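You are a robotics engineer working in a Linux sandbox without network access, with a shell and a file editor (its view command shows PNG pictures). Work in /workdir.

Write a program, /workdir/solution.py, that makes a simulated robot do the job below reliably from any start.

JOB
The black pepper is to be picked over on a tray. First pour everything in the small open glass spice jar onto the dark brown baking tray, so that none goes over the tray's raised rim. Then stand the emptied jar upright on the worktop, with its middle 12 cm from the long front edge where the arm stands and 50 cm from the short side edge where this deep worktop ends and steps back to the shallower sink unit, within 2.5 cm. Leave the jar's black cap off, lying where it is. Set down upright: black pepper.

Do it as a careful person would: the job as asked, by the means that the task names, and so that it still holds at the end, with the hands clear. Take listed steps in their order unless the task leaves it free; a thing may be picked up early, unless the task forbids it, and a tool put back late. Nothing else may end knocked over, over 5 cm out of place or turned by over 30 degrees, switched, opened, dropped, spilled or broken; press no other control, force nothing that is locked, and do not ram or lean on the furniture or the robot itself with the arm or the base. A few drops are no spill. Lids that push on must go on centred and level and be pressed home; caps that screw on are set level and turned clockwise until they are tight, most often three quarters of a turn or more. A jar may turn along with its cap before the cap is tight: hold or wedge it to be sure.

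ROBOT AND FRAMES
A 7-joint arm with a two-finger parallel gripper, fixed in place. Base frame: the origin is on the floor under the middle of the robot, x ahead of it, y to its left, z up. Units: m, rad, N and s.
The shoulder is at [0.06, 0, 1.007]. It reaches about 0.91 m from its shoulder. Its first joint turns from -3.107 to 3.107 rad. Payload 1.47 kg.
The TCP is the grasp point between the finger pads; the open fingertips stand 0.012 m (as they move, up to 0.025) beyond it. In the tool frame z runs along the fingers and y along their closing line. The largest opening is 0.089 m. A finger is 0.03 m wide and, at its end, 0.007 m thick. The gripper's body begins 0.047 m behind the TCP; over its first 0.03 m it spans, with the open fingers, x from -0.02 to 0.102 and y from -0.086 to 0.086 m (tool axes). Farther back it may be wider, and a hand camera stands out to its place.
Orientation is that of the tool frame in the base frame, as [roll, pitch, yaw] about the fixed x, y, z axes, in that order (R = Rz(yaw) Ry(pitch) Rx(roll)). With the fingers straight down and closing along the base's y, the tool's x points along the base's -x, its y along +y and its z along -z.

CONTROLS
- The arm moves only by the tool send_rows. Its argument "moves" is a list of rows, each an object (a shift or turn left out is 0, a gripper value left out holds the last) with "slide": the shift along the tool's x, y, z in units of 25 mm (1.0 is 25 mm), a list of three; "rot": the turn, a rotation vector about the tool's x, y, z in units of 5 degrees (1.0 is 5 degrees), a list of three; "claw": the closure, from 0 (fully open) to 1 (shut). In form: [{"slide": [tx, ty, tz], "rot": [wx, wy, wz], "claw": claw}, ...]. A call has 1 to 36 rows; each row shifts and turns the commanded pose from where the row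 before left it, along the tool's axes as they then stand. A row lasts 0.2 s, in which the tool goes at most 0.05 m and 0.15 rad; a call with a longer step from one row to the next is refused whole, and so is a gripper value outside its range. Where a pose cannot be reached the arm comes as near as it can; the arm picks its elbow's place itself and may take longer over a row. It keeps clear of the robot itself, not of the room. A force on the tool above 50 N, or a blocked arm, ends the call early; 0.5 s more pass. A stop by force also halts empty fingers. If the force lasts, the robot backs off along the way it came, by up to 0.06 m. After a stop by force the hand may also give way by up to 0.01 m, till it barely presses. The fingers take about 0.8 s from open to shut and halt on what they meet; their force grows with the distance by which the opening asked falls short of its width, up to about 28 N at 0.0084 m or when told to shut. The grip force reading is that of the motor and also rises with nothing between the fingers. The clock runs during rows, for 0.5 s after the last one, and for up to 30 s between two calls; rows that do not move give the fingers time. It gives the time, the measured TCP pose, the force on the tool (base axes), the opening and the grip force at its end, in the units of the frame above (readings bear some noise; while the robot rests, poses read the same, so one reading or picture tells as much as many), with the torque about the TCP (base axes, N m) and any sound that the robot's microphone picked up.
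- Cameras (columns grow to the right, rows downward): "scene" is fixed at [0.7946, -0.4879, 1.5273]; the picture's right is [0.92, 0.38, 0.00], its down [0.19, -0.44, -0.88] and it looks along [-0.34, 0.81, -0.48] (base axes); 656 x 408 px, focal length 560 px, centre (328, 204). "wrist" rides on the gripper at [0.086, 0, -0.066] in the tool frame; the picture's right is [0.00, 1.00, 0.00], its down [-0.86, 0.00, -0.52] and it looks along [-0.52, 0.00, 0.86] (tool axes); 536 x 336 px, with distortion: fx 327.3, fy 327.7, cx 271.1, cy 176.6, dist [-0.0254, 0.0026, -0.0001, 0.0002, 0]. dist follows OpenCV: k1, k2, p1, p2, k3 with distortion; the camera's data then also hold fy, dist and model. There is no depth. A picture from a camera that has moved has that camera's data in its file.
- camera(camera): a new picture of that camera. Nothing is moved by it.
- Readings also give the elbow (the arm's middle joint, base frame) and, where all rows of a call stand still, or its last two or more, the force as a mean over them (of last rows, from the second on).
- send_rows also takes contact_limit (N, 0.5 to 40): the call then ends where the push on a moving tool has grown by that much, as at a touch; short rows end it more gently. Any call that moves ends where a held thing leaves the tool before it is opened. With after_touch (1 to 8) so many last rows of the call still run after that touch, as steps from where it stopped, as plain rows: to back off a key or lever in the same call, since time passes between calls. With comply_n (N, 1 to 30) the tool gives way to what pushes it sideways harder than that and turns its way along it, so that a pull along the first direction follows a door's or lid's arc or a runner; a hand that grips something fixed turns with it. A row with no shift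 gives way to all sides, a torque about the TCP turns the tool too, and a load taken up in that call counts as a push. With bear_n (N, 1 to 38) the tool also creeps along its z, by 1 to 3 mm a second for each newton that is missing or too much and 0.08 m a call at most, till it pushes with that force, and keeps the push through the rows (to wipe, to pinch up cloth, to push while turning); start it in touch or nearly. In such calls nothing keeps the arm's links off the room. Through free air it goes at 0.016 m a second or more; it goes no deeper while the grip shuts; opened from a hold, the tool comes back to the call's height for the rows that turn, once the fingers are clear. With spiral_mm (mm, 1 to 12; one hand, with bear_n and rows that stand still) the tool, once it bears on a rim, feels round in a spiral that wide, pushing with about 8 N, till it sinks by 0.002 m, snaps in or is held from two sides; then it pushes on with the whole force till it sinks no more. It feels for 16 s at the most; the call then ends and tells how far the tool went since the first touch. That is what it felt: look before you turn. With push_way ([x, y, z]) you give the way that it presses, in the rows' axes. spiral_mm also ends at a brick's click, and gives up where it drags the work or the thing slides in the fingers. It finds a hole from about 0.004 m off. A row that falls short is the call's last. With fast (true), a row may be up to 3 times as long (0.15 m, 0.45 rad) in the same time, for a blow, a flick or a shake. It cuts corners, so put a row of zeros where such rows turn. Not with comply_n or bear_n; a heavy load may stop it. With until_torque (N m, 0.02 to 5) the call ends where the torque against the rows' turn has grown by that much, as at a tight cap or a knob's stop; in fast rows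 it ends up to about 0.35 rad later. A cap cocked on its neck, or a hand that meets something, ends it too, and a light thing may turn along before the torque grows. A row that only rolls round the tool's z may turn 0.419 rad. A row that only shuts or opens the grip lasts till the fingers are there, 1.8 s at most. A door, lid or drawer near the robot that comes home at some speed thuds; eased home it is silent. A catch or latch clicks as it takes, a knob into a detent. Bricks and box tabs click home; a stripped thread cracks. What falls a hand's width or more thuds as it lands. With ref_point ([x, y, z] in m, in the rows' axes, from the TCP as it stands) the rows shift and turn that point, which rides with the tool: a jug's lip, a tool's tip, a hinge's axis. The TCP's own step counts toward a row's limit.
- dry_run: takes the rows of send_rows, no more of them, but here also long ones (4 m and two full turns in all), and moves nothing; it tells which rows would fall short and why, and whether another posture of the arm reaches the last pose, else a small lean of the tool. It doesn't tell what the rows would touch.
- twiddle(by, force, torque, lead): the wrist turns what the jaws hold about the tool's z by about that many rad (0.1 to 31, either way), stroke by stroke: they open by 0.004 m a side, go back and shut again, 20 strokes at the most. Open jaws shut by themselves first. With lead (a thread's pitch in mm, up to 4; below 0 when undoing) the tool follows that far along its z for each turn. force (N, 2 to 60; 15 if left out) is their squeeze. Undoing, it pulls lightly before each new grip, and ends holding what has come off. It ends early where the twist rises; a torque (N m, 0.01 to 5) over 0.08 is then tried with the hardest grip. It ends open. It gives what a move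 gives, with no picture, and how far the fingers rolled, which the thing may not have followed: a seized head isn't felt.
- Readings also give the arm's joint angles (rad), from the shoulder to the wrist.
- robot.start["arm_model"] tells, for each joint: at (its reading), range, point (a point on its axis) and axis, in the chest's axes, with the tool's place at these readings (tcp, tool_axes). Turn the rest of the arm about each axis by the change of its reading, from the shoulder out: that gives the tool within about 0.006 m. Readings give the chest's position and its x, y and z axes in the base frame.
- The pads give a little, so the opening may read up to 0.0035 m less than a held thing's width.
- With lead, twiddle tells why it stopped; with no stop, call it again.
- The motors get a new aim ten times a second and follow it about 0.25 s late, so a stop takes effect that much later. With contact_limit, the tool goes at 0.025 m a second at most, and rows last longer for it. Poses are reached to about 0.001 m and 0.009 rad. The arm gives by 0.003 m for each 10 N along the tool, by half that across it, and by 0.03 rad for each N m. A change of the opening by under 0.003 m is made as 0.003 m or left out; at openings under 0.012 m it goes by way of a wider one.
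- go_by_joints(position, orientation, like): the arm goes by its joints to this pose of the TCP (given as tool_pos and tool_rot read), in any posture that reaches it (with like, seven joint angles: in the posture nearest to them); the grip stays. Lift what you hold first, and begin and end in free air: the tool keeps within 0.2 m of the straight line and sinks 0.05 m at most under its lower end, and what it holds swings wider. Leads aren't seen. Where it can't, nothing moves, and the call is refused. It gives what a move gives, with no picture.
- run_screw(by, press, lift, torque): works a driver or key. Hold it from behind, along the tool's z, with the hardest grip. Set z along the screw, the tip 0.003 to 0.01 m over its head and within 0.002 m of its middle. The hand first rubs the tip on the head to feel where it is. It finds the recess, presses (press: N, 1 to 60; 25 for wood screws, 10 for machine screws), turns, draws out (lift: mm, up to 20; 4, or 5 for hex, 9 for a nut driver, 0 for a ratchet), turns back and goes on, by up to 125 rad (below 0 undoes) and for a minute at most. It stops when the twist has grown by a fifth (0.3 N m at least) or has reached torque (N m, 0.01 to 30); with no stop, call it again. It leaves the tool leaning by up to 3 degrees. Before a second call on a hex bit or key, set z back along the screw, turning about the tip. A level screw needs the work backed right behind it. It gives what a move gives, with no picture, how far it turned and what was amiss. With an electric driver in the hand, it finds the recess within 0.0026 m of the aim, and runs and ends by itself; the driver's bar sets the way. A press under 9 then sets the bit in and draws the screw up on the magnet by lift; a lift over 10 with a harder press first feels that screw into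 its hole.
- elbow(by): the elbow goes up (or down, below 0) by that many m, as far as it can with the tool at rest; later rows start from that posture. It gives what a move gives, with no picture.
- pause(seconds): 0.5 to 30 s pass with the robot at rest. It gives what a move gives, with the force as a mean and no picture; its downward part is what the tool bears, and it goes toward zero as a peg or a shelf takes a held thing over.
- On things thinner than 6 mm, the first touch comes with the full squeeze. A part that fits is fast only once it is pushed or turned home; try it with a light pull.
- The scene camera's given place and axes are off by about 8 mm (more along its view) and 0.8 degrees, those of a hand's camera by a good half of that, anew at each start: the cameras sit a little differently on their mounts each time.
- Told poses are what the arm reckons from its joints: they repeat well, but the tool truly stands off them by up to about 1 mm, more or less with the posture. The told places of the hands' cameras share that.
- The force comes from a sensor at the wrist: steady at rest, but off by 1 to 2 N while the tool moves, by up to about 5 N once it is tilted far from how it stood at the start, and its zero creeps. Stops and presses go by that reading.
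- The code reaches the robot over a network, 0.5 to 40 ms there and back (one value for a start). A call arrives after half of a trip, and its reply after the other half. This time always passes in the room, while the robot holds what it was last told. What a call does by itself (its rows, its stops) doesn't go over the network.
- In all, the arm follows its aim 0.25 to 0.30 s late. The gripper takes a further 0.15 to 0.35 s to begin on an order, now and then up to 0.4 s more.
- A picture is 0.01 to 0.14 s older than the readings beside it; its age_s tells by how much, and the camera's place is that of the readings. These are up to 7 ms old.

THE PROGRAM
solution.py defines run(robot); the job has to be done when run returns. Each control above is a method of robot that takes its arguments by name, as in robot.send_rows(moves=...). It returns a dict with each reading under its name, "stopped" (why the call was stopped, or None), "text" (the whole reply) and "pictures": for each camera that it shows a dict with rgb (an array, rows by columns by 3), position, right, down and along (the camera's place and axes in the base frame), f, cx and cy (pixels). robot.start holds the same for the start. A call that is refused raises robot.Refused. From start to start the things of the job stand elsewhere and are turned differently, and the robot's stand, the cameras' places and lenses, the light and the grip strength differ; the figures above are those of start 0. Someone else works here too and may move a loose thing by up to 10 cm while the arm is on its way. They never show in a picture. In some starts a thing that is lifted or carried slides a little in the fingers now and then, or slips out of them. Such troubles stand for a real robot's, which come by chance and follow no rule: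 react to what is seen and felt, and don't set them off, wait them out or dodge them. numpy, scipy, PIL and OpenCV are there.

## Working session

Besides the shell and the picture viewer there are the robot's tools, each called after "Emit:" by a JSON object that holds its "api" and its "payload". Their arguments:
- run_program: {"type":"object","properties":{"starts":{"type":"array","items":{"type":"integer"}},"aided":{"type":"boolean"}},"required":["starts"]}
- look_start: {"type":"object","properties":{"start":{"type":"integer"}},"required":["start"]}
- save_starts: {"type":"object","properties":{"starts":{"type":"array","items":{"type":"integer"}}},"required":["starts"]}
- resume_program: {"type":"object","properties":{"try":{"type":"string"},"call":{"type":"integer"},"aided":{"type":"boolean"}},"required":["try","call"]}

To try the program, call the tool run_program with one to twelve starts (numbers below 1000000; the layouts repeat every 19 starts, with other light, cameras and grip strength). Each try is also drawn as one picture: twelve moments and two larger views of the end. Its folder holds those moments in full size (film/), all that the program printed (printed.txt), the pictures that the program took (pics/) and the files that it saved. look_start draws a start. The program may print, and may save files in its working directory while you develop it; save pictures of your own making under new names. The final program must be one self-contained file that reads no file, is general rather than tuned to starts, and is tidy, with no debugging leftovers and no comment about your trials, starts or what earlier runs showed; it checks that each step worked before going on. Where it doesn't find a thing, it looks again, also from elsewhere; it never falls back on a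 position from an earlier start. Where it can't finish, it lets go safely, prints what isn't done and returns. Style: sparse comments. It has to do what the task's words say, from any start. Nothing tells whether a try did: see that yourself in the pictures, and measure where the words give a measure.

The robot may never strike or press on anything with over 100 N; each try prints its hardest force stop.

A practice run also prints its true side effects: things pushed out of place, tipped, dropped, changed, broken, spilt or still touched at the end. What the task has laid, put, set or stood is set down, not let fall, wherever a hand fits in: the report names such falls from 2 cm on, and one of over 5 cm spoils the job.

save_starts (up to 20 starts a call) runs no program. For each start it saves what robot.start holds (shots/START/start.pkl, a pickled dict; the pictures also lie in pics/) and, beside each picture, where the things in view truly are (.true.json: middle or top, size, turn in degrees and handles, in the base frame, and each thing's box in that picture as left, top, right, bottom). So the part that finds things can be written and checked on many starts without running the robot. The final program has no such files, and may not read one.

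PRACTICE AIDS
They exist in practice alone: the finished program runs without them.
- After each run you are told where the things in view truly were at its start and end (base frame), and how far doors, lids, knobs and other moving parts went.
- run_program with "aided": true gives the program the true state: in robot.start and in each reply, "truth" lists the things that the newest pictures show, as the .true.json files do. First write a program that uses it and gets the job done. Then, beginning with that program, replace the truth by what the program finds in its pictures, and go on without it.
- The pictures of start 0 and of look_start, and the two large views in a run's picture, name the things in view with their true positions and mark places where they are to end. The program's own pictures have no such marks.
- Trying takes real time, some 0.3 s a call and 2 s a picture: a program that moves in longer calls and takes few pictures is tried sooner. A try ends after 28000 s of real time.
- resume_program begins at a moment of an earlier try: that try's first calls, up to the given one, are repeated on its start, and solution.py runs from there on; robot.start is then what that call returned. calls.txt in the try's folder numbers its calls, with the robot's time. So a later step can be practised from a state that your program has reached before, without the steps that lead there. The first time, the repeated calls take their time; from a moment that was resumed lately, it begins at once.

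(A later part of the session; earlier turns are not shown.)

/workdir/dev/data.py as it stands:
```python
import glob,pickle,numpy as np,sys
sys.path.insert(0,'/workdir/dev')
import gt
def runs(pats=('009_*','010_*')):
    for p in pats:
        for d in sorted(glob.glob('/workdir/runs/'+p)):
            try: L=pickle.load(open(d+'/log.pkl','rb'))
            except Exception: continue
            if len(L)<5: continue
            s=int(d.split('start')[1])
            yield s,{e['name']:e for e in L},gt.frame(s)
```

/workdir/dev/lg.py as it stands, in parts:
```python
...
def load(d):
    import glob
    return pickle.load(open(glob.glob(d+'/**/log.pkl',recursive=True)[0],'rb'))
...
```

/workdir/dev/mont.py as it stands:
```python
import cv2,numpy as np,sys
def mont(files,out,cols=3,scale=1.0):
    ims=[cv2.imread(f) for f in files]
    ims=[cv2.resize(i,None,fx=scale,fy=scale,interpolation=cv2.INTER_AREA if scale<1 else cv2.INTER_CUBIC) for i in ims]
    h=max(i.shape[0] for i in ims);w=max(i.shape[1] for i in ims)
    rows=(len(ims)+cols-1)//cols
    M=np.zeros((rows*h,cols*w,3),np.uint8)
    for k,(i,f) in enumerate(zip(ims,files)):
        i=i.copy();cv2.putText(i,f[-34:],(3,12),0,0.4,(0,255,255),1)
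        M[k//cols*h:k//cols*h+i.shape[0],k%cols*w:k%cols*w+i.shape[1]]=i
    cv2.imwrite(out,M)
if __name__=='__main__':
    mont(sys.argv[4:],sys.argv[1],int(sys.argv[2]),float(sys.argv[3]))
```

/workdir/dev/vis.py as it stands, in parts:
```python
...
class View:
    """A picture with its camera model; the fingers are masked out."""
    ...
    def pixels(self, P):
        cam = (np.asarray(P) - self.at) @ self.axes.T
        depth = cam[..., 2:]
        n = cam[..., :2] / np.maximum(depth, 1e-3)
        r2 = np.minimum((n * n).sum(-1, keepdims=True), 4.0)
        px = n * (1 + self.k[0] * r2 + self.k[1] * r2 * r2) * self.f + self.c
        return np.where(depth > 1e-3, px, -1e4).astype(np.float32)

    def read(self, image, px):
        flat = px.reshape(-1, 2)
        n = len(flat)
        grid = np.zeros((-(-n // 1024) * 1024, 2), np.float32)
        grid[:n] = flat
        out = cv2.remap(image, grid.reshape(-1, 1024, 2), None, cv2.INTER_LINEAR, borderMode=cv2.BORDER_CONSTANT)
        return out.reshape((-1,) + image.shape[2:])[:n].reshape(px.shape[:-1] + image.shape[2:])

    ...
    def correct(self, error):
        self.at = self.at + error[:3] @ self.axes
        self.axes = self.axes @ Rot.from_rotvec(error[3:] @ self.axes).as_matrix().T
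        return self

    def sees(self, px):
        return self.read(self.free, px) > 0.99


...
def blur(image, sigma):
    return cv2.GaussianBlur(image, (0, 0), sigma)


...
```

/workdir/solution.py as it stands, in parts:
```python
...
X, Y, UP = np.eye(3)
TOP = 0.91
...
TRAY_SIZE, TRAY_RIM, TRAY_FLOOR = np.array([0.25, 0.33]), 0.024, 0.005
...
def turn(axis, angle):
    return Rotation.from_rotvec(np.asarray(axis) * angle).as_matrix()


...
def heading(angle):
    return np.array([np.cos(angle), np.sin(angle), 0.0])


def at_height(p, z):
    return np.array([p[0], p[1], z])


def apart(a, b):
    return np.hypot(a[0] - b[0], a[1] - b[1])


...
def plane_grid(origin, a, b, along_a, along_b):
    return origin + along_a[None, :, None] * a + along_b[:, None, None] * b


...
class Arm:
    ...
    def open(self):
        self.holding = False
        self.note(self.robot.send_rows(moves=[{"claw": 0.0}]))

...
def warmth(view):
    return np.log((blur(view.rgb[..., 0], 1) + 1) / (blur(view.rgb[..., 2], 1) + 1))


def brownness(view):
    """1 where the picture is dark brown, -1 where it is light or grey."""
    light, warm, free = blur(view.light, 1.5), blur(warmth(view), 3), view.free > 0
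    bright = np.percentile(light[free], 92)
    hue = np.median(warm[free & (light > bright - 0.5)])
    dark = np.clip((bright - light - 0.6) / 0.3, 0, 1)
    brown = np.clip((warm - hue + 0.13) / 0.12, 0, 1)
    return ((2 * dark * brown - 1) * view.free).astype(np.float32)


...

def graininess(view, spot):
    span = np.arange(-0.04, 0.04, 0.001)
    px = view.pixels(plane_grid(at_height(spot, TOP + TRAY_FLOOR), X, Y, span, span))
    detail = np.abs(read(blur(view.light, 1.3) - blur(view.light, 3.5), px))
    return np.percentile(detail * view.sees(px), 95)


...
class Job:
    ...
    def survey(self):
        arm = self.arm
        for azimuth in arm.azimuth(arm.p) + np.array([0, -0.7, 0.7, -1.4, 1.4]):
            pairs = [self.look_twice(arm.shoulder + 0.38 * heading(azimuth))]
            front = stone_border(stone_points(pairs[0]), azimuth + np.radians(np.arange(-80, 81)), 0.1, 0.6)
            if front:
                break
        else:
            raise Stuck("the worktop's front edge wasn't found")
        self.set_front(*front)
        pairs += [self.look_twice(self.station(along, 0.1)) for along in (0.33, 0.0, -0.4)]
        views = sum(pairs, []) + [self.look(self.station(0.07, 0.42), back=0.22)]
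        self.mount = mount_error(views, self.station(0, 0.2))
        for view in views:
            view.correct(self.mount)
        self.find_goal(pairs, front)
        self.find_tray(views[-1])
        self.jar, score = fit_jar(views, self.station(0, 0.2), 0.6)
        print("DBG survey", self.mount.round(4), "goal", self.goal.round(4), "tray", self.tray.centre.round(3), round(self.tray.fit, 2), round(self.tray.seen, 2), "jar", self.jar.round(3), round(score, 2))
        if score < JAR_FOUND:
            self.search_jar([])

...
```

View /workdir/dev/a.png

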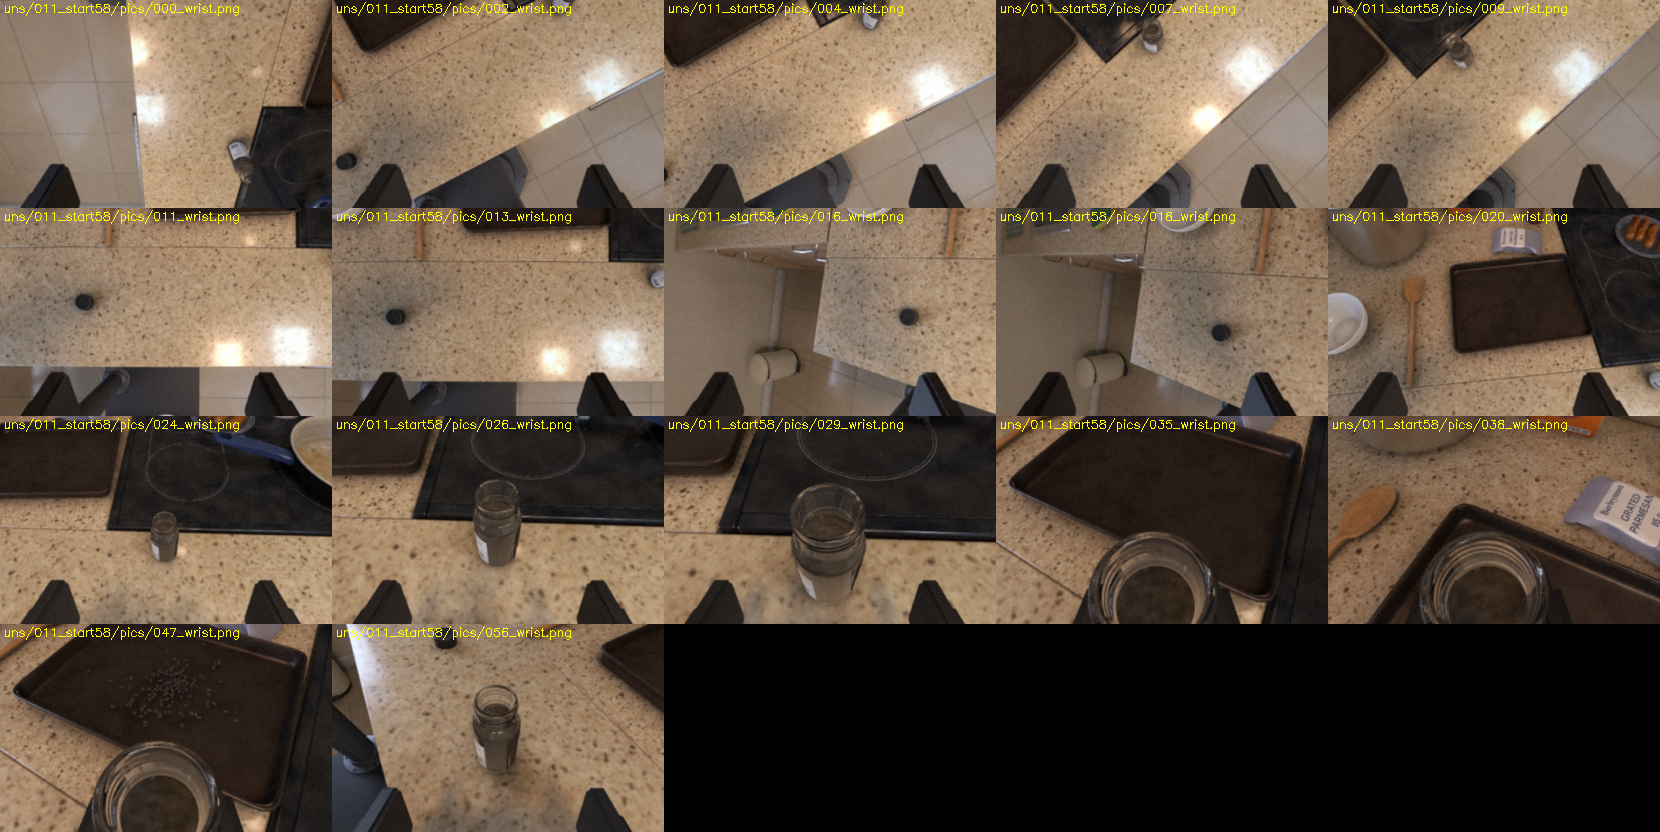

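```bash
cd /workdir && sed -i 's/print("DBG /dbg("/' solution.py && cat >> solution.py <<'EOF'


def dbg(*a):
    print(*a, file=open("dbg.txt", "a"))
EOF
cat runs/011_start58/calls.txt | tr '\n' ';' | cut -c1-1500
```

```text
1 3.0 s go_by_joints;2 3.1 s camera;3 4.2 s send_rows;4 4.3 s camera;5 5.4 s go_by_joints;6 5.5 s camera;7 6.6 s send_rows;8 6.7 s camera;9 8.3 s go_by_joints;10 8.3 s camera;11 9.4 s send_rows;12 9.5 s camera;13 10.8 s go_by_joints;14 10.8 s camera;15 11.8 s send_rows;16 11.8 s camera;17 13.3 s go_by_joints;18 13.3 s camera;19 19.5 s send_rows;20 22.4 s go_by_joints;21 22.4 s camera;22 24.1 s send_rows;23 24.1 s camera;24 25.8 s send_rows;25 25.8 s camera;26 28.2 s send_rows;27 30.3 s send_rows;28 32.2 s send_rows;29 35.8 s send_rows;30 35.8 s camera;31 40.0 s send_rows;32 40.0 s camera;33 47.9 s send_rows;34 53.4 s send_rows;35 55.4 s pause;36 63.2 s send_rows;37 67.3 s send_rows;38 67.4 s camera;39 68.1 s send_rows;40 72.1 s send_rows;41 76.2 s send_rows;42 77.2 s send_rows;43 78.5 s send_rows;44 80.7 s send_rows;45 80.7 s camera;46 82.1 s send_rows;
```

Emit:
{"api": "run_program", "payload": {"starts": [60,61,62,63,64,65,66,67,68,69,70,71]}}

```text
start 60: the program ran to its end; ended at 94 s after 52 calls; force stops 0; side effects: none; picture: runs/012_start60/film.png
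truly, at the start (base frame, m): black pepper jar middle [0.413, -0.23, 0.96], turned -135.0 degrees; baking tray middle [0.655, -0.117, 0.922], turned -100.0 degrees; front ledge top [0.39, -0.8, 0.91], turned -90.0 degrees
truly, at the end (base frame, m): black pepper jar middle [0.37, -0.11, 0.96], turned -135.0 degrees; baking tray middle [0.655, -0.117, 0.922], turned -100.0 degrees; front ledge top [0.39, -0.8, 0.91], turned -90.0 degrees; lid middle [0.4, 0.13, 0.919], turned -90.0 degrees; wooden spoon middle [0.68, 0.08, 0.918], turned 2.0 degrees; cereal bowl middle [0.68, 0.24, 0.944], turned -90.0 degrees

start 61: the program ran to its end; ended at 73 s after 54 calls; force stops 0; side effects: none; picture: runs/012_start61/film.png
truly, at the start (base frame, m): black pepper jar middle [0.303, -0.325, 0.96], turned -146.0 degrees; baking tray middle [0.594, -0.478, 0.922], turned -135.0 degrees; front ledge top [-0.113, -0.735, 0.91], turned -135.0 degrees
truly, at the end (base frame, m): black pepper jar middle [0.555, -0.242, 0.96], turned -99.0 degrees; baking tray middle [0.594, -0.478, 0.922], turned -135.0 degrees; front ledge top [-0.113, -0.735, 0.91], turned -135.0 degrees; wooden spoon middle [0.714, -0.318, 0.918], turned -43.0 degrees; cereal bowl middle [0.827, -0.205, 0.944], turned -135.0 degrees; top pan unit pan drawer middle [0.496, -0.268, 0.784], slid to 0.0 (shut 0.0, open 0.475)
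truly, parts that move: top pan unit pan drawer slides from 0 (shut) to 475 (open) mm: 0 at the start, 0 to 0 on the way, 0 at the end; oven mode dial turns from 0 (shut) to 270 (open) degrees: 0 at the start, 0 to 0 on the way, 0 at the end; middle pan unit pan drawer slides from 0 (shut) to 475 (open) mm: 0 at the start, 0 to 0 on the way, 0 at the end
Not done: the tray's place is uncertain

start 62: the program ran to its end; ended at 144 s after 86 calls; force stops 0; side effects: baking tray was pushed out of place; picture: runs/012_start62/film.png
truly, at the start (base frame, m): black pepper jar middle [0.276, -0.469, 0.96], turned -83.0 degrees; baking tray middle [0.48, -0.551, 0.922], turned 137.0 degrees; lid middle [0.481, -0.155, 0.919], turned -135.0 degrees; top pan unit pan drawer middle [0.425, -0.339, 0.784], slid to 0.0 (shut 0.0, open 0.475); wooden spoon middle [0.644, -0.389, 0.918], turned -43.0 degrees
truly, at the end (base frame, m): black pepper jar middle [0.295, -0.3, 0.96], turned -77.0 degrees; baking tray middle [0.477, -0.49, 0.922], turned 140.0 degrees; lid middle [0.481, -0.155, 0.919], turned -135.0 degrees; top pan unit pan drawer middle [0.425, -0.339, 0.784], slid to 0.0 (shut 0.0, open 0.475); wooden spoon middle [0.644, -0.389, 0.918], turned -43.0 degrees
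truly, parts that move: top pan unit pan drawer slides from 0 (shut) to 475 (open) mm: 0 at the start, 0 to 0 on the way, 0 at the end; middle pan unit pan drawer slides from 0 (shut) to 475 (open) mm: 0 at the start, 0 to 0 on the way, 0 at the end

start 63: the program ran to its end; ended at 93 s after 50 calls; force stops 0; side effects: none; picture: runs/012_start63/film.png
truly, at the start (base frame, m): black pepper jar middle [0.413, 0.217, 0.96], turned -11.0 degrees; baking tray middle [0.598, 0.433, 0.922], turned 123.0 degrees
truly, at the end (base frame, m): black pepper jar middle [0.342, 0.251, 0.96], turned 5.0 degrees; baking tray middle [0.598, 0.433, 0.922], turned 123.0 degrees; lid middle [0.191, 0.446, 0.919], turned -45.0 degrees
truly, parts that move: top pan unit pan drawer slides from 0 (shut) to 475 (open) mm: 0 at the start, 0 to 0 on the way, 0 at the end

start 64: the program ran to its end; ended at 88 s after 53 calls; force stops 0; side effects: none; picture: runs/012_start64/film.png
truly, at the start (base frame, m): black pepper jar middle [0.684, 0.054, 0.96], turned 159.0 degrees; baking tray middle [0.592, 0.537, 0.922], turned -45.0 degrees
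truly, at the end (base frame, m): black pepper jar middle [0.549, 0.583, 0.964], turned -173.0 degrees; baking tray middle [0.592, 0.537, 0.922], turned -45.0 degrees; wooden spoon middle [0.495, 0.679, 0.918], turned 47.0 degrees; lid middle [0.261, 0.516, 0.919], turned -45.0 degrees; top pan unit pan drawer middle [0.445, 0.461, 0.784], slid to 0.0 (shut 0.0, open 0.475); cereal bowl middle [0.382, 0.792, 0.944], turned -45.0 degrees; bag of grated cheese middle [0.887, 0.644, 0.921]
truly, parts that move: oven mode dial turns from 0 (shut) to 270 (open) degrees: 0 at the start, 0 to 0 on the way, 0 at the end; top pan unit pan drawer slides from 0 (shut) to 475 (open) mm: 0 at the start, 0 to 0 on the way, 0 at the end
Not done: the tray's place is uncertain

start 65: the program ran to its end; ended at 88 s after 46 calls; force stops 0; side effects: none; picture: runs/012_start65/film.png
truly, at the start (base frame, m): black pepper jar middle [0.457, 0.01, 0.96], turned -108.0 degrees; baking tray middle [0.667, 0.338, 0.922], turned 134.0 degrees; front ledge top [0.948, -0.325, 0.91], turned -45.0 degrees; lid middle [0.297, 0.34, 0.919], turned -45.0 degrees
truly, at the end (base frame, m): black pepper jar middle [0.446, 0.148, 0.96], turned -81.0 degrees; baking tray middle [0.667, 0.338, 0.922], turned 134.0 degrees; front ledge top [0.948, -0.325, 0.91], turned -45.0 degrees; lid middle [0.297, 0.34, 0.919], turned -45.0 degrees
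truly, parts that move: top pan unit pan drawer slides from 0 (shut) to 475 (open) mm: 0 at the start, 0 to 0 on the way, 0 at the end

start 66: the program ran to its end; ended at 107 s after 59 calls; force stops 0; side effects: none; picture: runs/012_start66/film.png
truly, at the start (base frame, m): black pepper jar middle [0.249, 0.318, 0.96], turned 3.0 degrees; baking tray middle [0.478, 0.488, 0.922], turned -129.0 degrees; lid middle [0.085, 0.552, 0.919], turned -45.0 degrees; top pan unit pan drawer middle [0.268, 0.496, 0.784], slid to 0.0 (shut 0.0, open 0.475)
truly, at the end (base frame, m): black pepper jar middle [0.236, 0.358, 0.96], turned -6.0 degrees; baking tray middle [0.478, 0.488, 0.922], turned -129.0 degrees; lid middle [0.085, 0.552, 0.919], turned -45.0 degrees; top pan unit pan drawer middle [0.268, 0.496, 0.784], slid to 0.0 (shut 0.0, open 0.475)
truly, parts that move: top pan unit pan drawer slides from 0 (shut) to 475 (open) mm: 0 at the start, 0 to 0 on the way, 0 at the end; middle pan unit pan drawer slides from 0 (shut) to 475 (open) mm: 0 at the start, 0 to 0 on the way, 0 at the end

start 67: the program ran to its end; ended at 89 s after 46 calls; force stops 0; side effects: none; picture: runs/012_start67/film.png
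truly, at the start (base frame, m): black pepper jar middle [0.411, 0.367, 0.96], turned -6.0 degrees; baking tray middle [0.584, 0.488, 0.922], turned -45.0 degrees; lid middle [0.191, 0.446, 0.919], turned -45.0 degrees
truly, at the end (base frame, m): black pepper jar middle [0.341, 0.253, 0.96], turned 6.0 degrees; baking tray middle [0.584, 0.488, 0.922], turned -45.0 degrees; lid middle [0.191, 0.446, 0.919], turned -45.0 degrees; top pan unit pan drawer middle [0.374, 0.39, 0.784], slid to 0.0 (shut 0.0, open 0.475)
truly, parts that move: top pan unit pan drawer slides from 0 (shut) to 475 (open) mm: 0 at the start, 0 to 0 on the way, 0 at the end; middle pan unit pan drawer slides from 0 (shut) to 475 (open) mm: 0 at the start, 0 to 0 on the way, 0 at the end

start 68: the program ran to its end; ended at 84 s after 46 calls; force stops 0; side effects: none; picture: runs/012_start68/film.png
truly, at the start (base frame, m): black pepper jar middle [0.374, -0.368, 0.96], turned 156.0 degrees; baking tray middle [0.523, -0.549, 0.922], turned -135.0 degrees; front ledge top [-0.184, -0.806, 0.91], turned -135.0 degrees; lid middle [0.481, -0.155, 0.919], turned -135.0 degrees
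truly, at the end (base frame, m): black pepper jar middle [0.289, -0.306, 0.96], turned 138.0 degrees; baking tray middle [0.523, -0.549, 0.922], turned -135.0 degrees; front ledge top [-0.184, -0.806, 0.91], turned -135.0 degrees; lid middle [0.481, -0.155, 0.919], turned -135.0 degrees; wooden spoon middle [0.644, -0.389, 0.918], turned -43.0 degrees

start 69: the program ran to its end; ended at 86 s after 46 calls; force stops 0; side effects: none; picture: runs/012_start69/film.png
truly, at the start (base frame, m): black pepper jar middle [0.379, 0.263, 0.96], turned -144.0 degrees; baking tray middle [0.693, 0.448, 0.922], turned -37.0 degrees; lid middle [0.297, 0.481, 0.919], turned -45.0 degrees
truly, at the end (base frame, m): black pepper jar middle [0.445, 0.288, 0.96], turned -159.0 degrees; baking tray middle [0.693, 0.448, 0.922], turned -37.0 degrees; lid middle [0.297, 0.481, 0.919], turned -45.0 degrees
truly, parts that move: top pan unit pan drawer slides from 0 (shut) to 475 (open) mm: 0 at the start, 0 to 0 on the way, 0 at the end

start 70: the program ran to its end; ended at 96 s after 48 calls; force stops 0; side effects: none; picture: runs/012_start70/film.png
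truly, at the start (base frame, m): black pepper jar middle [0.267, -0.437, 0.96], turned 90.0 degrees; baking tray middle [0.676, -0.184, 0.922], turned -69.0 degrees; front ledge top [0.39, -0.8, 0.91], turned -90.0 degrees
truly, at the end (base frame, m): black pepper jar middle [0.371, -0.109, 0.96], turned 100.0 degrees; baking tray middle [0.676, -0.184, 0.922], turned -69.0 degrees; front ledge top [0.39, -0.8, 0.91], turned -90.0 degrees; lid middle [0.4, 0.13, 0.919], turned -90.0 degrees; wooden spoon middle [0.68, 0.08, 0.918], turned 2.0 degrees

start 71: the program ran to its end; ended at 113 s after 60 calls; force stops 0; side effects: none; picture: runs/012_start71/film.png
truly, at the start (base frame, m): black pepper jar middle [0.198, 0.389, 0.96], turned -10.0 degrees; baking tray middle [0.546, 0.504, 0.922], turned -49.0 degrees; front ledge top [0.735, -0.113, 0.91], turned -45.0 degrees
truly, at the end (base frame, m): black pepper jar middle [0.239, 0.355, 0.96], turned -6.0 degrees; baking tray middle [0.546, 0.504, 0.922], turned -49.0 degrees; lid middle [0.085, 0.552, 0.919], turned -45.0 degrees; top pan unit pan drawer middle [0.268, 0.496, 0.784], slid to 0.0 (shut 0.0, open 0.475)
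truly, parts that move: top pan unit pan drawer slides from 0 (shut) to 475 (open) mm: 0 at the start, 0 to 0 on the way, 0 at the end; middle pan unit pan drawer slides from 0 (shut) to 475 (open) mm: 0 at the start, 0 to 0 on the way, 0 at the end
```

```bash
cd /workdir && for s in 60 61 62 63 64 66 70 71; do echo "== $s"; cat $(find runs/012_start$s -name dbg.txt) | grep -v survey | tr '\n' ';' | sed 's/ 0.91 *\]/]/g'; echo; done; python3 dev/mont.py dev/a.png 6 0.5 $(ls runs/012_start61/pics/*wrist.png | tail -n 6) $(ls runs/012_start64/pics/*wrist.png | tail -n 6)  $(ls runs/012_start62/pics/*wrist.png | tail -n +11)
```

```text
== 60
sight [ 0.4132 -0.2304 ] 0.61;sight [ 0.4128 -0.2299 ] 0.61;sight [ 0.4144 -0.2297 ] 0.71;tray [ 0.659 -0.096 ] 0.96 0.63;tray [ 0.634 -0.107 ] 1.0 0.04;tray [ 0.653 -0.117 ] 0.96 0.65;tray [ 0.657 -0.098 ] 0.96 0.64;tray [ 0.635 -0.113 ] 0.98 0.04;grain 0.025583142 0.18697076;down [ 0.37   -0.1083  0.9587] 0.0418;sight [ 0.3696 -0.1104 ] 0.62;
== 61
sight [ 0.3019 -0.325  ] 0.64;sight [ 0.3017 -0.3243 ] 0.58;sight [ 0.3012 -0.3241 ] 0.63;tray [ 0.606 -0.467 ] 0.89 0.69;tray [ 0.608 -0.467 ] 0.92 0.7;tray [ 0.588 -0.453 ] 0.98 0.06;tray [ 0.604 -0.466 ] 0.92 0.7;tray [ 0.606 -0.466 ] 0.93 0.7;tray [ 0.587 -0.452 ] 1.0 0.06;tray [ 0.607 -0.465 ] 0.92 0.69;down [ 0.5549 -0.245   0.9606] 0.0416;
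== 62
sight [ 0.2757 -0.4701 ] 0.67;sight [ 0.276  -0.4698 ] 0.62;sight [ 0.2762 -0.4694 ] 0.62;slipped stopped in row 9: the held thing left the tool; the commanded pose is now the measured one [ 0.38  -0.408  1.023] 0.0329;sight [ 0.3722 -0.4206 ] 0.57;sight [ 0.3718 -0.4201 ] 0.58;sight [ 0.3727 -0.4206 ] 0.58;tray [ 0.489 -0.543 ] 0.94 0.73;tray [ 0.481 -0.528 ] 0.88 0.02;tray [ 0.49  -0.543 ] 0.95 0.72;tray [ 0.493 -0.54  ] 0.76 0.09;tray [ 0.49  -0.543 ] 0.95 0.73;tray [ 0.48  -0.528 ] 0.9 0.06;slipped None [ 0.49  -0.318  1.02 ] 0.0319;sight [ 0.489  -0.3271 ] 0.59;sight [ 0.4888 -0.3252 ] 0.51;sight [ 0.489  -0.3273 ] 0.49;down [ 0.2923 -0.3038  0.9554] 0.0413;sight [ 0.2943 -0.3004 ] 0.67;
== 63
sight [0.412  0.2182] 0.62;sight [0.4118 0.2171] 0.61;sight [0.4141 0.2173] 0.66;tray [0.591 0.432] 0.82 0.63;tray [0.601 0.434] 0.78 0.08;tray [0.591 0.432] 0.84 0.63;tray [0.601 0.434] 0.82 0.08;grain 0.027403282 0.23637521;down [0.3392 0.2563 0.9732] 0.0412;sight [0.3406 0.2519] 0.65;
== 64
sight [0.6826 0.0591] 0.6;sight [0.6829 0.0601] 0.6;sight [0.6838 0.0603] 0.65;tray [0.58  0.537] 0.89 0.65;tray [0.591 0.547] 0.78 0.1;tray [0.58  0.537] 0.89 0.64;tray [0.593 0.545] 0.74 0.09;tray [0.58  0.537] 0.9 0.66;tray [0.593 0.545] 0.76 0.09;tray [0.58  0.537] 0.9 0.65;tray [0.593 0.545] 0.73 0.09;tray [0.58  0.537] 0.89 0.65;tray [0.593 0.545] 0.76 0.09;down [0.5487 0.5867 0.9751] 0.0412;
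== 66
sight [0.2493 0.3181] 0.64;sight [0.2498 0.3191] 0.66;sight [0.25   0.3191] 0.7;slipped None [0.25  0.319 1.021] 0.0324;sight [0.2501 0.3173] 0.62;sight [0.2513 0.3183] 0.65;sight [0.2515 0.3183] 0.7;tray [0.479 0.487] 0.99 0.73;tray [0.479 0.491] 0.91 0.06;grain 0.025921568 0.2014033;down [0.2345 0.3595 0.9682] 0.0411;sight [0.2367 0.3587] 0.64;
== 70
sight [ 0.2675 -0.4367 ] 0.68;sight [ 0.2673 -0.436  ] 0.64;sight [ 0.2668 -0.4342 ] 0.62;tray [ 0.669 -0.164 ] 0.85 0.72;tray [ 0.68  -0.183 ] 0.86 0.12;grain 0.033844665 0.1771746;down [ 0.3702 -0.111   0.9626] 0.0412;sight [ 0.3695 -0.1084 ] 0.67;
== 71
sight [0.1984 0.3911] 0.66;sight [0.1987 0.3923] 0.63;sight [0.1973 0.3902] 0.7;slipped stopped in row 7: the held thing left the tool; the commanded pose is now the measured one [0.29  0.364 1.023] 0.034;sight [0.2746 0.3815] 0.64;sight [0.2735 0.3804] 0.63;sight [0.2744 0.3799] 0.65;tray [0.545 0.501] 0.86 0.73;tray [0.55  0.509] 0.92 0.11;grain 0.029076423 0.17730829;down [0.2337 0.3617 0.9544] 0.0413;sight [0.238  0.3571] 0.63;
```

View /workdir/dev/a.png

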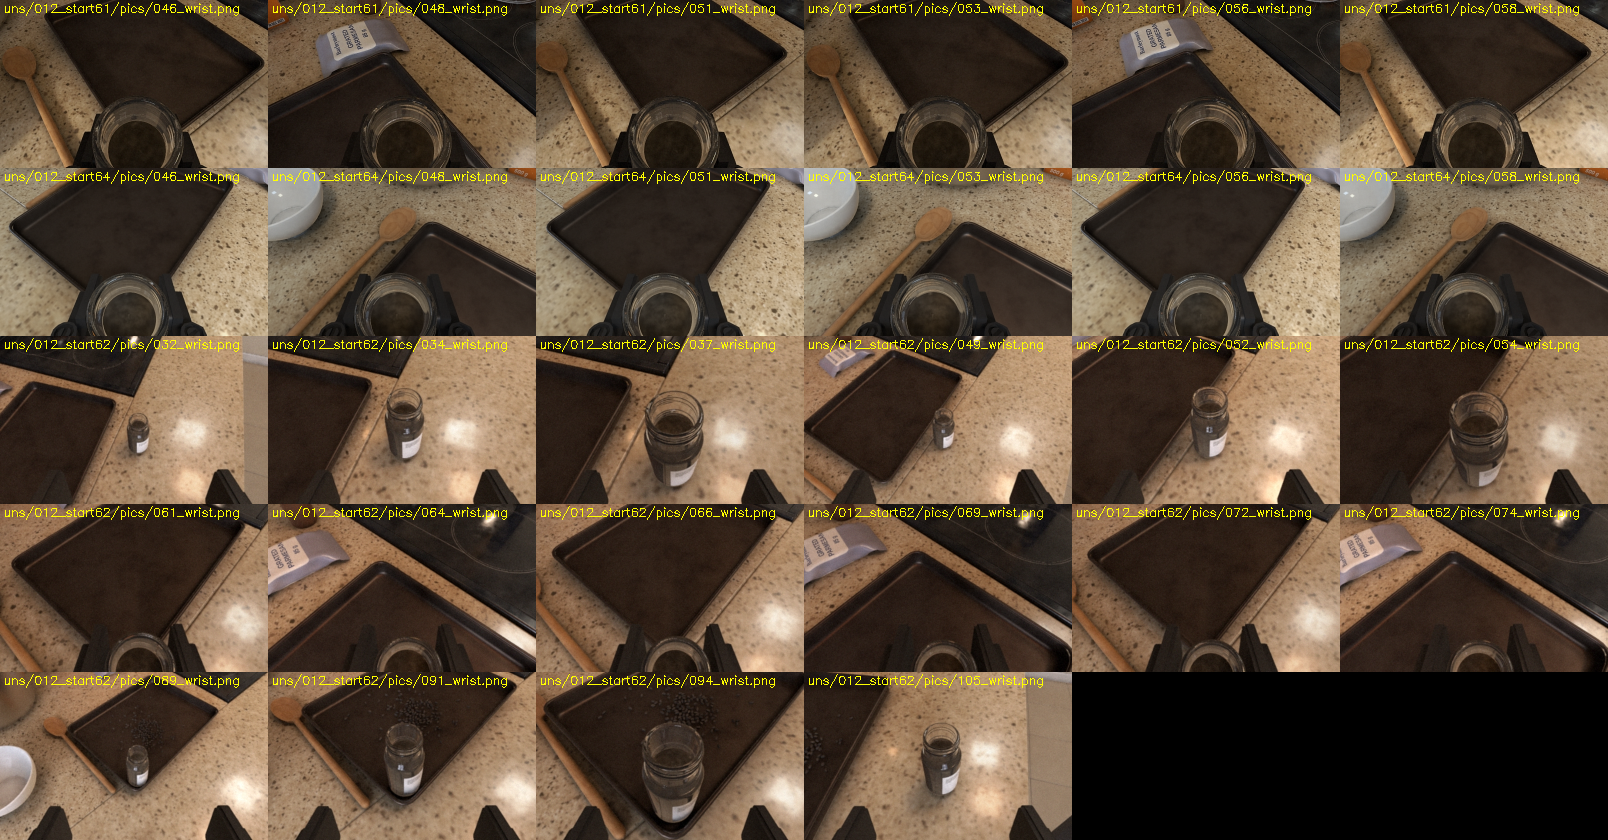

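```bash
cd /workdir && cat > dev/t8.py <<'EOF'
import sys,time;sys.path.insert(0,'/workdir/dev')
from top import *
import data,lg,pickle
np.set_printoptions(suppress=True,precision=2,linewidth=200)
M=pickle.load(open('/workdir/dev/mount.pkl','rb'))
def disc(w,p,R,radius,near=None):
    f=R[:,2]*[1,1,0];f/=np.linalg.norm(f);l=R[:,1]
    angle=np.linspace(-2.0,2.0,48)[:,None];spokes=np.cos(angle)*f+np.sin(angle)*l
    light=blur(w.light,1.2);c=p+0.005*UP;rng=[(0.04,0.002),(0.012,0.0007),(0.003,0.0007)]
    for k in range(2):
        a,b,d=np.meshgrid(*[np.arange(-r,r+1e-6,s) for r,s in rng],indexing='ij')
        C=(c+a[...,None]*UP+b[...,None]*f+d[...,None]*l).reshape(-1,3)
        px=[w.pixels(C[:,None]+(radius+e)*spokes) for e in(0.0008,-0.0008,-0.004)]
        seen=w.sees(px[0])&w.sees(px[1]);o,i,core=[w.read(light,q) for q in px]
        ref=w.read(blur(w.light,5),w.pixels(C+0.004*f))[:,None]
        sc=(np.clip(o-i-np.abs(i-ref)*W1-np.abs(core-ref)*W2,-0.2,0.2)*seen).sum(1)/np.maximum(seen.sum(1),30)/0.2
        c=C[sc.argmax()];rng=[(0.003,0.0005),(0.001,0.00025),(0.001,0.00025)]
    return c,sc.max()
W1,W2=map(float,sys.argv[2:4]);E=[];items=[]
for s,L,(c,u,v) in data.runs():
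    e=M.get(s,np.zeros(6));out=str(s)
    for n in('closed','lift','mid','over','mid2'):
        if n not in L or L[n]['width']<0.039: continue
        j=L[n]['truth']['black pepper jar'];J=np.array(j['centre']);R=L[n]['R'];p=L[n]['p'];f=R[:,2]*[1,1,0];f/=np.linalg.norm(f)
        w=View(L[n]['pic'],L[n]['width']).correct(e);w.free[:]=1
        C,q=disc(w,p,R,float(sys.argv[1]));d=np.array([C[2]-J[2]+0.05,(C-J)@f])*1e3
        if n=='closed': d0=d;out+=' %4.0f %+3.0f q%.2f'%(*d,q)
        else: out+=' | %s %2.0f %+3.0f %+3.0f q%.2f'%(n,(p[2]-J[2]+0.05)*1e3,*(d-d0),q);E.append(abs(d-d0)[0])
    print(out)
print(np.percentile(E,[50,80,90,100]))
EOF
python3 dev/t8.py 0.0155 0.5 0.5
```

```text
39   48 +12 q0.23 | lift 61 -11  -0 q0.38 | mid 61 +33 -16 q0.22 | over 61 +29 -14 q0.50 | mid2 61 +25 -13 q0.59
41   65  +4 q1.00 | lift 56  +0  -1 q1.00 | mid 56  +1  -1 q0.90 | over 56  +1  -1 q0.93 | mid2 56  -1  -1 q0.85
42   65  +3 q1.00 | lift 61  -5  -5 q1.00 | mid 61  -6  -6 q1.00 | over 61  -4  -6 q1.00 | mid2 62  -5  -6 q1.00
43   72  +5 q1.00 | lift 45  +0  -2 q1.00 | mid 45  +3  -2 q0.87 | over 45  -4  -0 q0.72 | mid2 45  +0  -2 q0.90
44   64  +6 q0.97 | lift 69  -2  -3 q0.99 | mid 69  +1  -3 q0.61 | over 68  -1  -3 q0.84 | mid2 68  +0  -3 q0.56
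45   68  +4 q0.99 | lift 75  -5  +3 q0.84 | mid 77  -2  +1 q0.86 | over 77  -6  +1 q1.00 | mid2 72  -4  -2 q1.00
46   68  +5 q0.96 | lift 44  +2  -0 q0.74 | mid 44  +4  +1 q0.79 | over 44  +3  -0 q0.78 | mid2 44  +3  +0 q0.80
47   70  +5 q1.00 | lift 114  +8 -10 q0.45
48   72  +5 q0.87 | lift 50  -4  -2 q1.00 | mid 50  -3  -3 q1.00 | over 50  -3  -3 q1.00 | mid2 44  -2  -0 q1.00
49   68  +3 q0.98 | lift 47  -2  -4 q1.00 | mid 47  +1  -4 q0.98 | over 47  -2  -5 q1.00 | mid2 47  +2  -4 q0.98
50   66  +7 q0.96 | lift 63  -2  -4 q0.97 | mid 64  +4  -4 q0.45 | over 63  +2  -3 q0.44 | mid2 62  +3  -4 q0.42
51   70  +4 q1.00
52   68  +3 q1.00 | lift 63  -1  +1 q0.99 | mid 63  +3  +0 q0.80 | over 63  +0  +2 q0.82 | mid2 63  +2  +0 q0.78
53   67  +1 q1.00 | lift 58  -3  +1 q1.00 | mid 61  +4  +2 q0.67 | over 61  +3  +4 q0.66 | mid2 61  -0  +4 q0.64
54   63  +3 q1.00 | lift 62  -2  -0 q1.00 | mid 61  -2  -1 q1.00 | over 62  +0  -1 q0.77 | mid2 62  -2  -0 q1.00
55   69  +4 q1.00 | lift 67  -4  -4 q1.00 | mid 67  -3  -3 q0.97 | over 67  -3  -3 q1.00 | mid2 67  -4  -3 q0.95
56   67  +4 q1.00
57   69  +4 q0.89 | lift 57 +10  -5 q0.60 | mid 57  -1  -0 q0.73 | over 60  +0  -1 q0.66 | mid2 56  +0  -2 q0.65
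[ 2.59  4.5   6.1  32.99]
```

```bash
cd /workdir && sed -i 's/np.clip(o-i-np.abs(i-ref)\*W1-np.abs(core-ref)\*W2,-0.2,0.2)/0.2*np.tanh((o-i-np.abs(i-ref)*W1-np.abs(core-ref)*W2)\/0.3)/; s/(0.003,0.0007)\]/(0.005,0.0007)]/; s/c=p+0.005\*UP;rng=\[(0.04,0.002)/c=p+0.02*UP;rng=[(0.036,0.002)/' dev/t8.py && python3 dev/t8.py 0.0135 0.5 0.5; python3 dev/t8.py 0.0135 0.5 0.0 | tail -1;  python3 dev/t8.py 0.0135 1 0.0 | tail -1; python3 dev/t8.py 0.0145 0.5 0.5 | tail -1
```

```text
39   79  +2 q0.50 | lift 61  -4  -2 q0.92 | mid 61  -2  -2 q0.65 | over 61  +0  -3 q0.70 | mid2 61  -2  -2 q0.66
41   79  -1 q0.96 | lift 56  +0  +0 q0.93 | mid 56  +1  -0 q0.75 | over 56  +1  +0 q0.78 | mid2 56  -0  -0 q0.73
42   77  +0 q0.98 | lift 61  -3  -1 q0.91 | mid 61  -2  -2 q0.87 | over 61  -3  -1 q0.85 | mid2 62  -5  -2 q0.81
43   83  +1 q0.94 | lift 45  -0  -0 q0.95 | mid 45  +2  -1 q0.80 | over 45  +1  -1 q0.72 | mid2 45  +1  -1 q0.82
44   76  +1 q0.88 | lift 69  +1  -1 q0.89 | mid 69  +3  -1 q0.55 | over 68  +3  -2 q0.76 | mid2 68  +3  -1 q0.52
45   80  +1 q0.94 | lift 75  -2  +1 q0.78 | mid 77  +1  -1 q0.80 | over 77  +1  -2 q0.98 | mid2 72  +2  -5 q0.99
46   78  +1 q0.92 | lift 44  +3  -2 q0.68 | mid 44  +3  -0 q0.69 | over 44  +2  -1 q0.72 | mid2 44  +3  -1 q0.70
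47   80  +2 q0.90 | lift 114 +18  -6 q0.42
48   82  +2 q0.75 | lift 50  +1  +1 q0.95 | mid 50  -0  +1 q0.96 | over 50  +0  +1 q0.93 | mid2 44  +0  +3 q0.93
49   80  +1 q0.90 | lift 47  -1  +0 q0.96 | mid 47  +0  -0 q0.92 | over 47  -1  -1 q0.95 | mid2 47  +0  -0 q0.92
50   78  +3 q0.81 | lift 63  +1  -2 q0.89 | mid 64  +4  -2 q0.45 | over 63  +4  -1 q0.48 | mid2 62  +3  -2 q0.43
51   83  -1 q0.97
52   82  +0 q0.98 | lift 63  -3  +1 q0.90 | mid 63  +0  +0 q0.72 | over 63  +1  +1 q0.76 | mid2 63  +0  -0 q0.71
53   78  -0 q0.99 | lift 58  +2  -0 q0.98 | mid 61  +6  -1 q0.54 | over 61  +1  +3 q0.68 | mid2 61  +5  -1 q0.52
54   77  +0 q0.98 | lift 62  +2  -1 q0.98 | mid 61  -1  -1 q0.95 | over 62  -0  -1 q0.72 | mid2 62  -1  -0 q0.94
55   81  +0 q0.97 | lift 67  -2  +0 q0.97 | mid 67  -3  +1 q0.89 | over 67  -3  +0 q0.92 | mid2 67  -3  +0 q0.88
56   81  +1 q0.99
57   79  +1 q0.79 | lift 57 +11  -6 q0.52 | mid 57  +1  -1 q0.63 | over 60  +3  -1 q0.64 | mid2 56  +1  -1 q0.58
[ 1.8   3.4   4.22 17.8 ]
[ 1.4  3.3  4.4 51.8]
[ 1.5  3.1  5.9 16.8]
[ 1.9   4.49  5.6  26.8 ]
```

```bash
cd /workdir && python3 - <<'EOF'
s=open('solution.py').read()
a=s.index('def brownness');b=s.index('def graininess')
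s=s[:a]+'''def brown_plan(view, middle, span):
    """A plan at rim height: 1 where it is dark brown or the dark rim beside that, -1 where it is light."""
    light, warm, free = blur(view.light, 1.5), blur(warmth(view), 3), view.free > 0
    bright = np.percentile(light[free], 92)
    hue = np.median(warm[free & (light > bright - 0.5)])
    px = view.pixels(plane_grid(at_height(middle, TOP + TRAY_RIM), X, Y, span, span))
    seen = view.sees(px)
    dark = np.clip((bright - read(light, px) - 0.6) / 0.3, 0, 1) * seen
    brown = dark * np.clip((read(warm, px) - hue + 0.13) / 0.12, 0, 1)
    brown = cv2.dilate(cv2.erode(brown, np.ones((3, 3))), np.ones((13, 13)))
    return (dark * brown - (1 - dark) * seen).astype(np.float32)


class Tray:
    """The tray's outline fitted to a view, within reach of middle and turned by one of yaws."""

    def __init__(self, view, middle, reach, yaws, pull=0.0):
        step, best = 0.003, -np.inf
        n = int((reach + 0.21) / step)
        span = step * np.arange(-n, n + 1)
        plan = brown_plan(view, middle, span)
        size = tuple(2 * (TRAY_SIZE / step / 2).astype(int) + 1)
        distance = np.hypot(*np.meshgrid(span, span))
        for yaw in yaws:
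            turned = cv2.warpAffine(plan, cv2.getRotationMatrix2D((n, n), np.degrees(yaw), 1), plan.shape)
            cover = cv2.blur(turned, size)
            score = np.where(distance < reach, cover - pull * (distance + 0.1 * abs(yaw - np.mean(yaws))), -np.inf)
            row, column = np.unravel_index(score.argmax(), score.shape)
            if score[row, column] > best:
                best, self.yaw = score[row, column], yaw
                self.centre = at_height(middle, TOP) + turn(UP, yaw) @ (span[column], span[row], 0)
                self.seen = cv2.blur(np.abs(turned), size)[row, column]
                self.fit = cover[row, column] / max(self.seen, 1e-3)

    def refit(self, view):
        return Tray(view, self.centre, 0.15, self.yaw + np.radians(np.arange(-24, 25, 2)), pull=0.06)

    def margin(self, p):
        """How far p lies inside the rim."""
        local = turn(UP, -self.yaw) @ (p - self.centre)
        return (TRAY_SIZE / 2 - np.abs(local[:2])).min()


'''+s[b:]
open('solution.py','w').write(s)
EOF
cat > dev/t4.py <<'EOF'
import sys,time;sys.path[:0]=['/workdir/dev','/workdir']
from solution import *
import data,lg,pickle,types,copy
np.set_printoptions(suppress=True,precision=2)
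M=pickle.load(open('/workdir/dev/mount.pkl','rb'))
def view(e,m,holding): return View(e['pic'],types.SimpleNamespace(p=e['p'],R=e['R'],width=e['width'],holding=holding),m)
rng=np.random.default_rng(0)
for s,L,(c,u,v) in data.runs():
    e=M.get(s,np.zeros(6));t=time.time()
    w=view(L['T1'],e,False);tr=L['T1']['truth']['baking tray']
    T=Tray(w,np.r_[[0.06,0]+0.6*v,0],0.55,np.radians(np.arange(0,180,4)));q=(T.fit,T.seen);T=T.refit(w)
    out='%d %s %.0f q%.2f seen%.2f t%.1f'%(s,((T.centre-tr['centre'])[:2]*1e3).round(),(np.degrees(T.yaw)-tr['yaw']+90)%180-90,*q,time.time()-t)
    for n in('mid','over'):
        if n not in L: continue
        w=view(L[n],e,True);tr=L[n]['truth']['baking tray']
        U=T.refit(w);errs=[]
        for a in np.arange(0,6.28,1.05):
            T2=copy.copy(T);T2.centre=T.centre+0.1*heading(a);errs.append(round(1e3*apart(T2.refit(w).centre,tr['centre'])))
        out+=' | %s %.0f q%.2f s%.2f %s'%(n,apart(U.centre,tr['centre'])*1e3,U.fit,U.seen,errs)
    print(out)
EOF
python3 dev/t4.py
```

```text
39 [ 9. -4.] 0 q1.00 seen1.00 t0.1 | mid 8 q0.98 s0.50 [7, 8, 8, 7, 7, 6] | over 12 q0.98 s0.04 [109, 65, 8, 8, 8, 57]
41 [-1. -1.] 0 q1.00 seen0.99 t0.1 | mid 5 q1.00 s0.57 [5, 5, 5, 5, 3, 3] | over 5 q0.99 s0.12 [5, 5, 5, 5, 3, 3]
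42 [-0.  1.] -1 q1.00 seen0.93 t0.1 | mid 1 q1.00 s0.62 [3, 3, 1, 3, 3, 2] | over 8 q0.98 s0.18 [7, 7, 7, 7, 5, 7]
43 [ 0. -3.] 1 q1.00 seen0.98 t0.1 | mid 53 q0.94 s0.60 [54, 51, 53, 55, 54, 53] | over 8 q0.93 s0.06 [8, 9, 11, 9, 10, 8]
44 [-2. -2.] 1 q1.00 seen0.95 t0.1 | mid 2 q1.00 s0.56 [4, 5, 3, 4, 2, 5] | over 4 q0.97 s0.12 [2, 3, 6, 1, 3, 4]
45 [ 5. -0.] 1 q1.00 seen0.87 t0.1 | mid 8 q1.00 s0.46 [8, 9, 8, 7, 9, 8] | over 7 q0.99 s0.09 [37, 22, 40, 39, 30, 41]
46 [-1.  2.] 0 q1.00 seen0.99 t0.1 | mid 7 q1.00 s0.49 [6, 7, 8, 6, 6, 7] | over 3 q0.95 s0.05 [67, 30, 34, 32, 26, 96]
47 [ 31. -22.] -1 q0.97 seen0.82 t0.1 | mid 16 q0.94 s0.09 [17, 16, 14, 18, 18, 15] | over 8 q1.00 s0.37 [9, 10, 7, 46, 84, 54]
48 [5. 2.] 1 q1.00 seen0.94 t0.1 | mid 7 q1.00 s0.54 [7, 7, 7, 9, 8, 9] | over 11 q0.95 s0.14 [10, 9, 9, 10, 10, 9]
49 [ 2. -3.] 1 q1.00 seen0.99 t0.1 | mid 4 q0.99 s0.59 [7, 7, 5, 8, 7, 6] | over 10 q0.99 s0.18 [9, 9, 9, 9, 11, 9]
50 [-0.  2.] 1 q1.00 seen1.00 t0.1 | mid 2 q0.99 s0.58 [3, 1, 3, 3, 2, 2] | over 7 q0.96 s0.14 [3, 7, 8, 8, 4, 5]
51 [6. 2.] 1 q1.00 seen1.00 t0.1 | mid 7 q0.97 s0.67 [9, 8, 9, 9, 7, 7] | over 3 q0.93 s0.13 [5, 5, 4, 3, 6, 5]
52 [7. 1.] -1 q1.00 seen0.92 t0.1 | mid 8 q1.00 s0.39 [7, 8, 7, 8, 8, 8] | over 7 q0.97 s0.06 [24, 15, 6, 9, 16, 25]
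53 [3. 1.] 0 q1.00 seen1.00 t0.1 | mid 3 q1.00 s0.51 [3, 3, 3, 2, 4, 5] | over 3 q0.95 s0.03 [71, 6, 5, 5, 31, 99]
54 [0. 2.] 1 q1.00 seen1.00 t0.1 | mid 2 q1.00 s0.63 [3, 4, 3, 5, 5, 3] | over 2 q0.99 s0.20 [3, 8, 5, 4, 3, 5]
55 [ 8. -2.] 0 q1.00 seen1.00 t0.1 | mid 4 q1.00 s0.54 [53, 54, 34, 10, 13, 11] | over 6 q0.97 s0.20 [7, 7, 7, 7, 9, 7]
56 [2. 4.] 0 q1.00 seen1.00 t0.1 | mid 9 q0.99 s0.47 [8, 9, 9, 8, 10, 9] | over 8 q0.91 s0.04 [8, 8, 8, 8, 8, 97]
57 [ 1. -0.] 1 q1.00 seen1.00 t0.1 | mid 4 q1.00 s0.43 [4, 5, 4, 3, 4, 5] | over 4 q0.97 s0.07 [73, 24, 47, 48, 27, 95]
```

```bash
cd /workdir && cat > dev/t11.py <<'EOF'
import sys,time;sys.path[:0]=['/workdir/dev','/workdir']
from solution import *
import data,lg,pickle,types,copy
M=pickle.load(open('/workdir/dev/mount.pkl','rb'))
def view(e,m,holding): return View(e['pic'],types.SimpleNamespace(p=e['p'],R=e['R'],width=e['width'],holding=holding),m)
ims=[]
for s,L,f in data.runs():
  for n in {43:['mid'],47:['T1'],55:['mid','T1'],57:['over']}.get(s,[]):
    w=view(L[n],M[s],n!='T1');tr=L[n]['truth']['baking tray'];span=0.003*np.arange(-110,111)
    P=brown_plan(w,np.array(tr['centre']),span)
    a=read(w.rgb,w.pixels(plane_grid(at_height(tr['centre'],0.934),X,Y,span,span)))[...,::-1]
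    b=cv2.cvtColor((127+127*P.clip(-1,1)).astype(np.uint8),8)
    cv2.polylines(b,[cv2.boxPoints(((110,110),(83,110),tr['yaw'])).astype(int)],True,(0,0,255))
    ims.append(np.vstack([(255*(a/255)**0.7).astype(np.uint8),b]))
cv2.imwrite('/workdir/dev/a.png',np.hstack(ims))
EOF
python3 dev/t11.py
```

```text
(no output)
```

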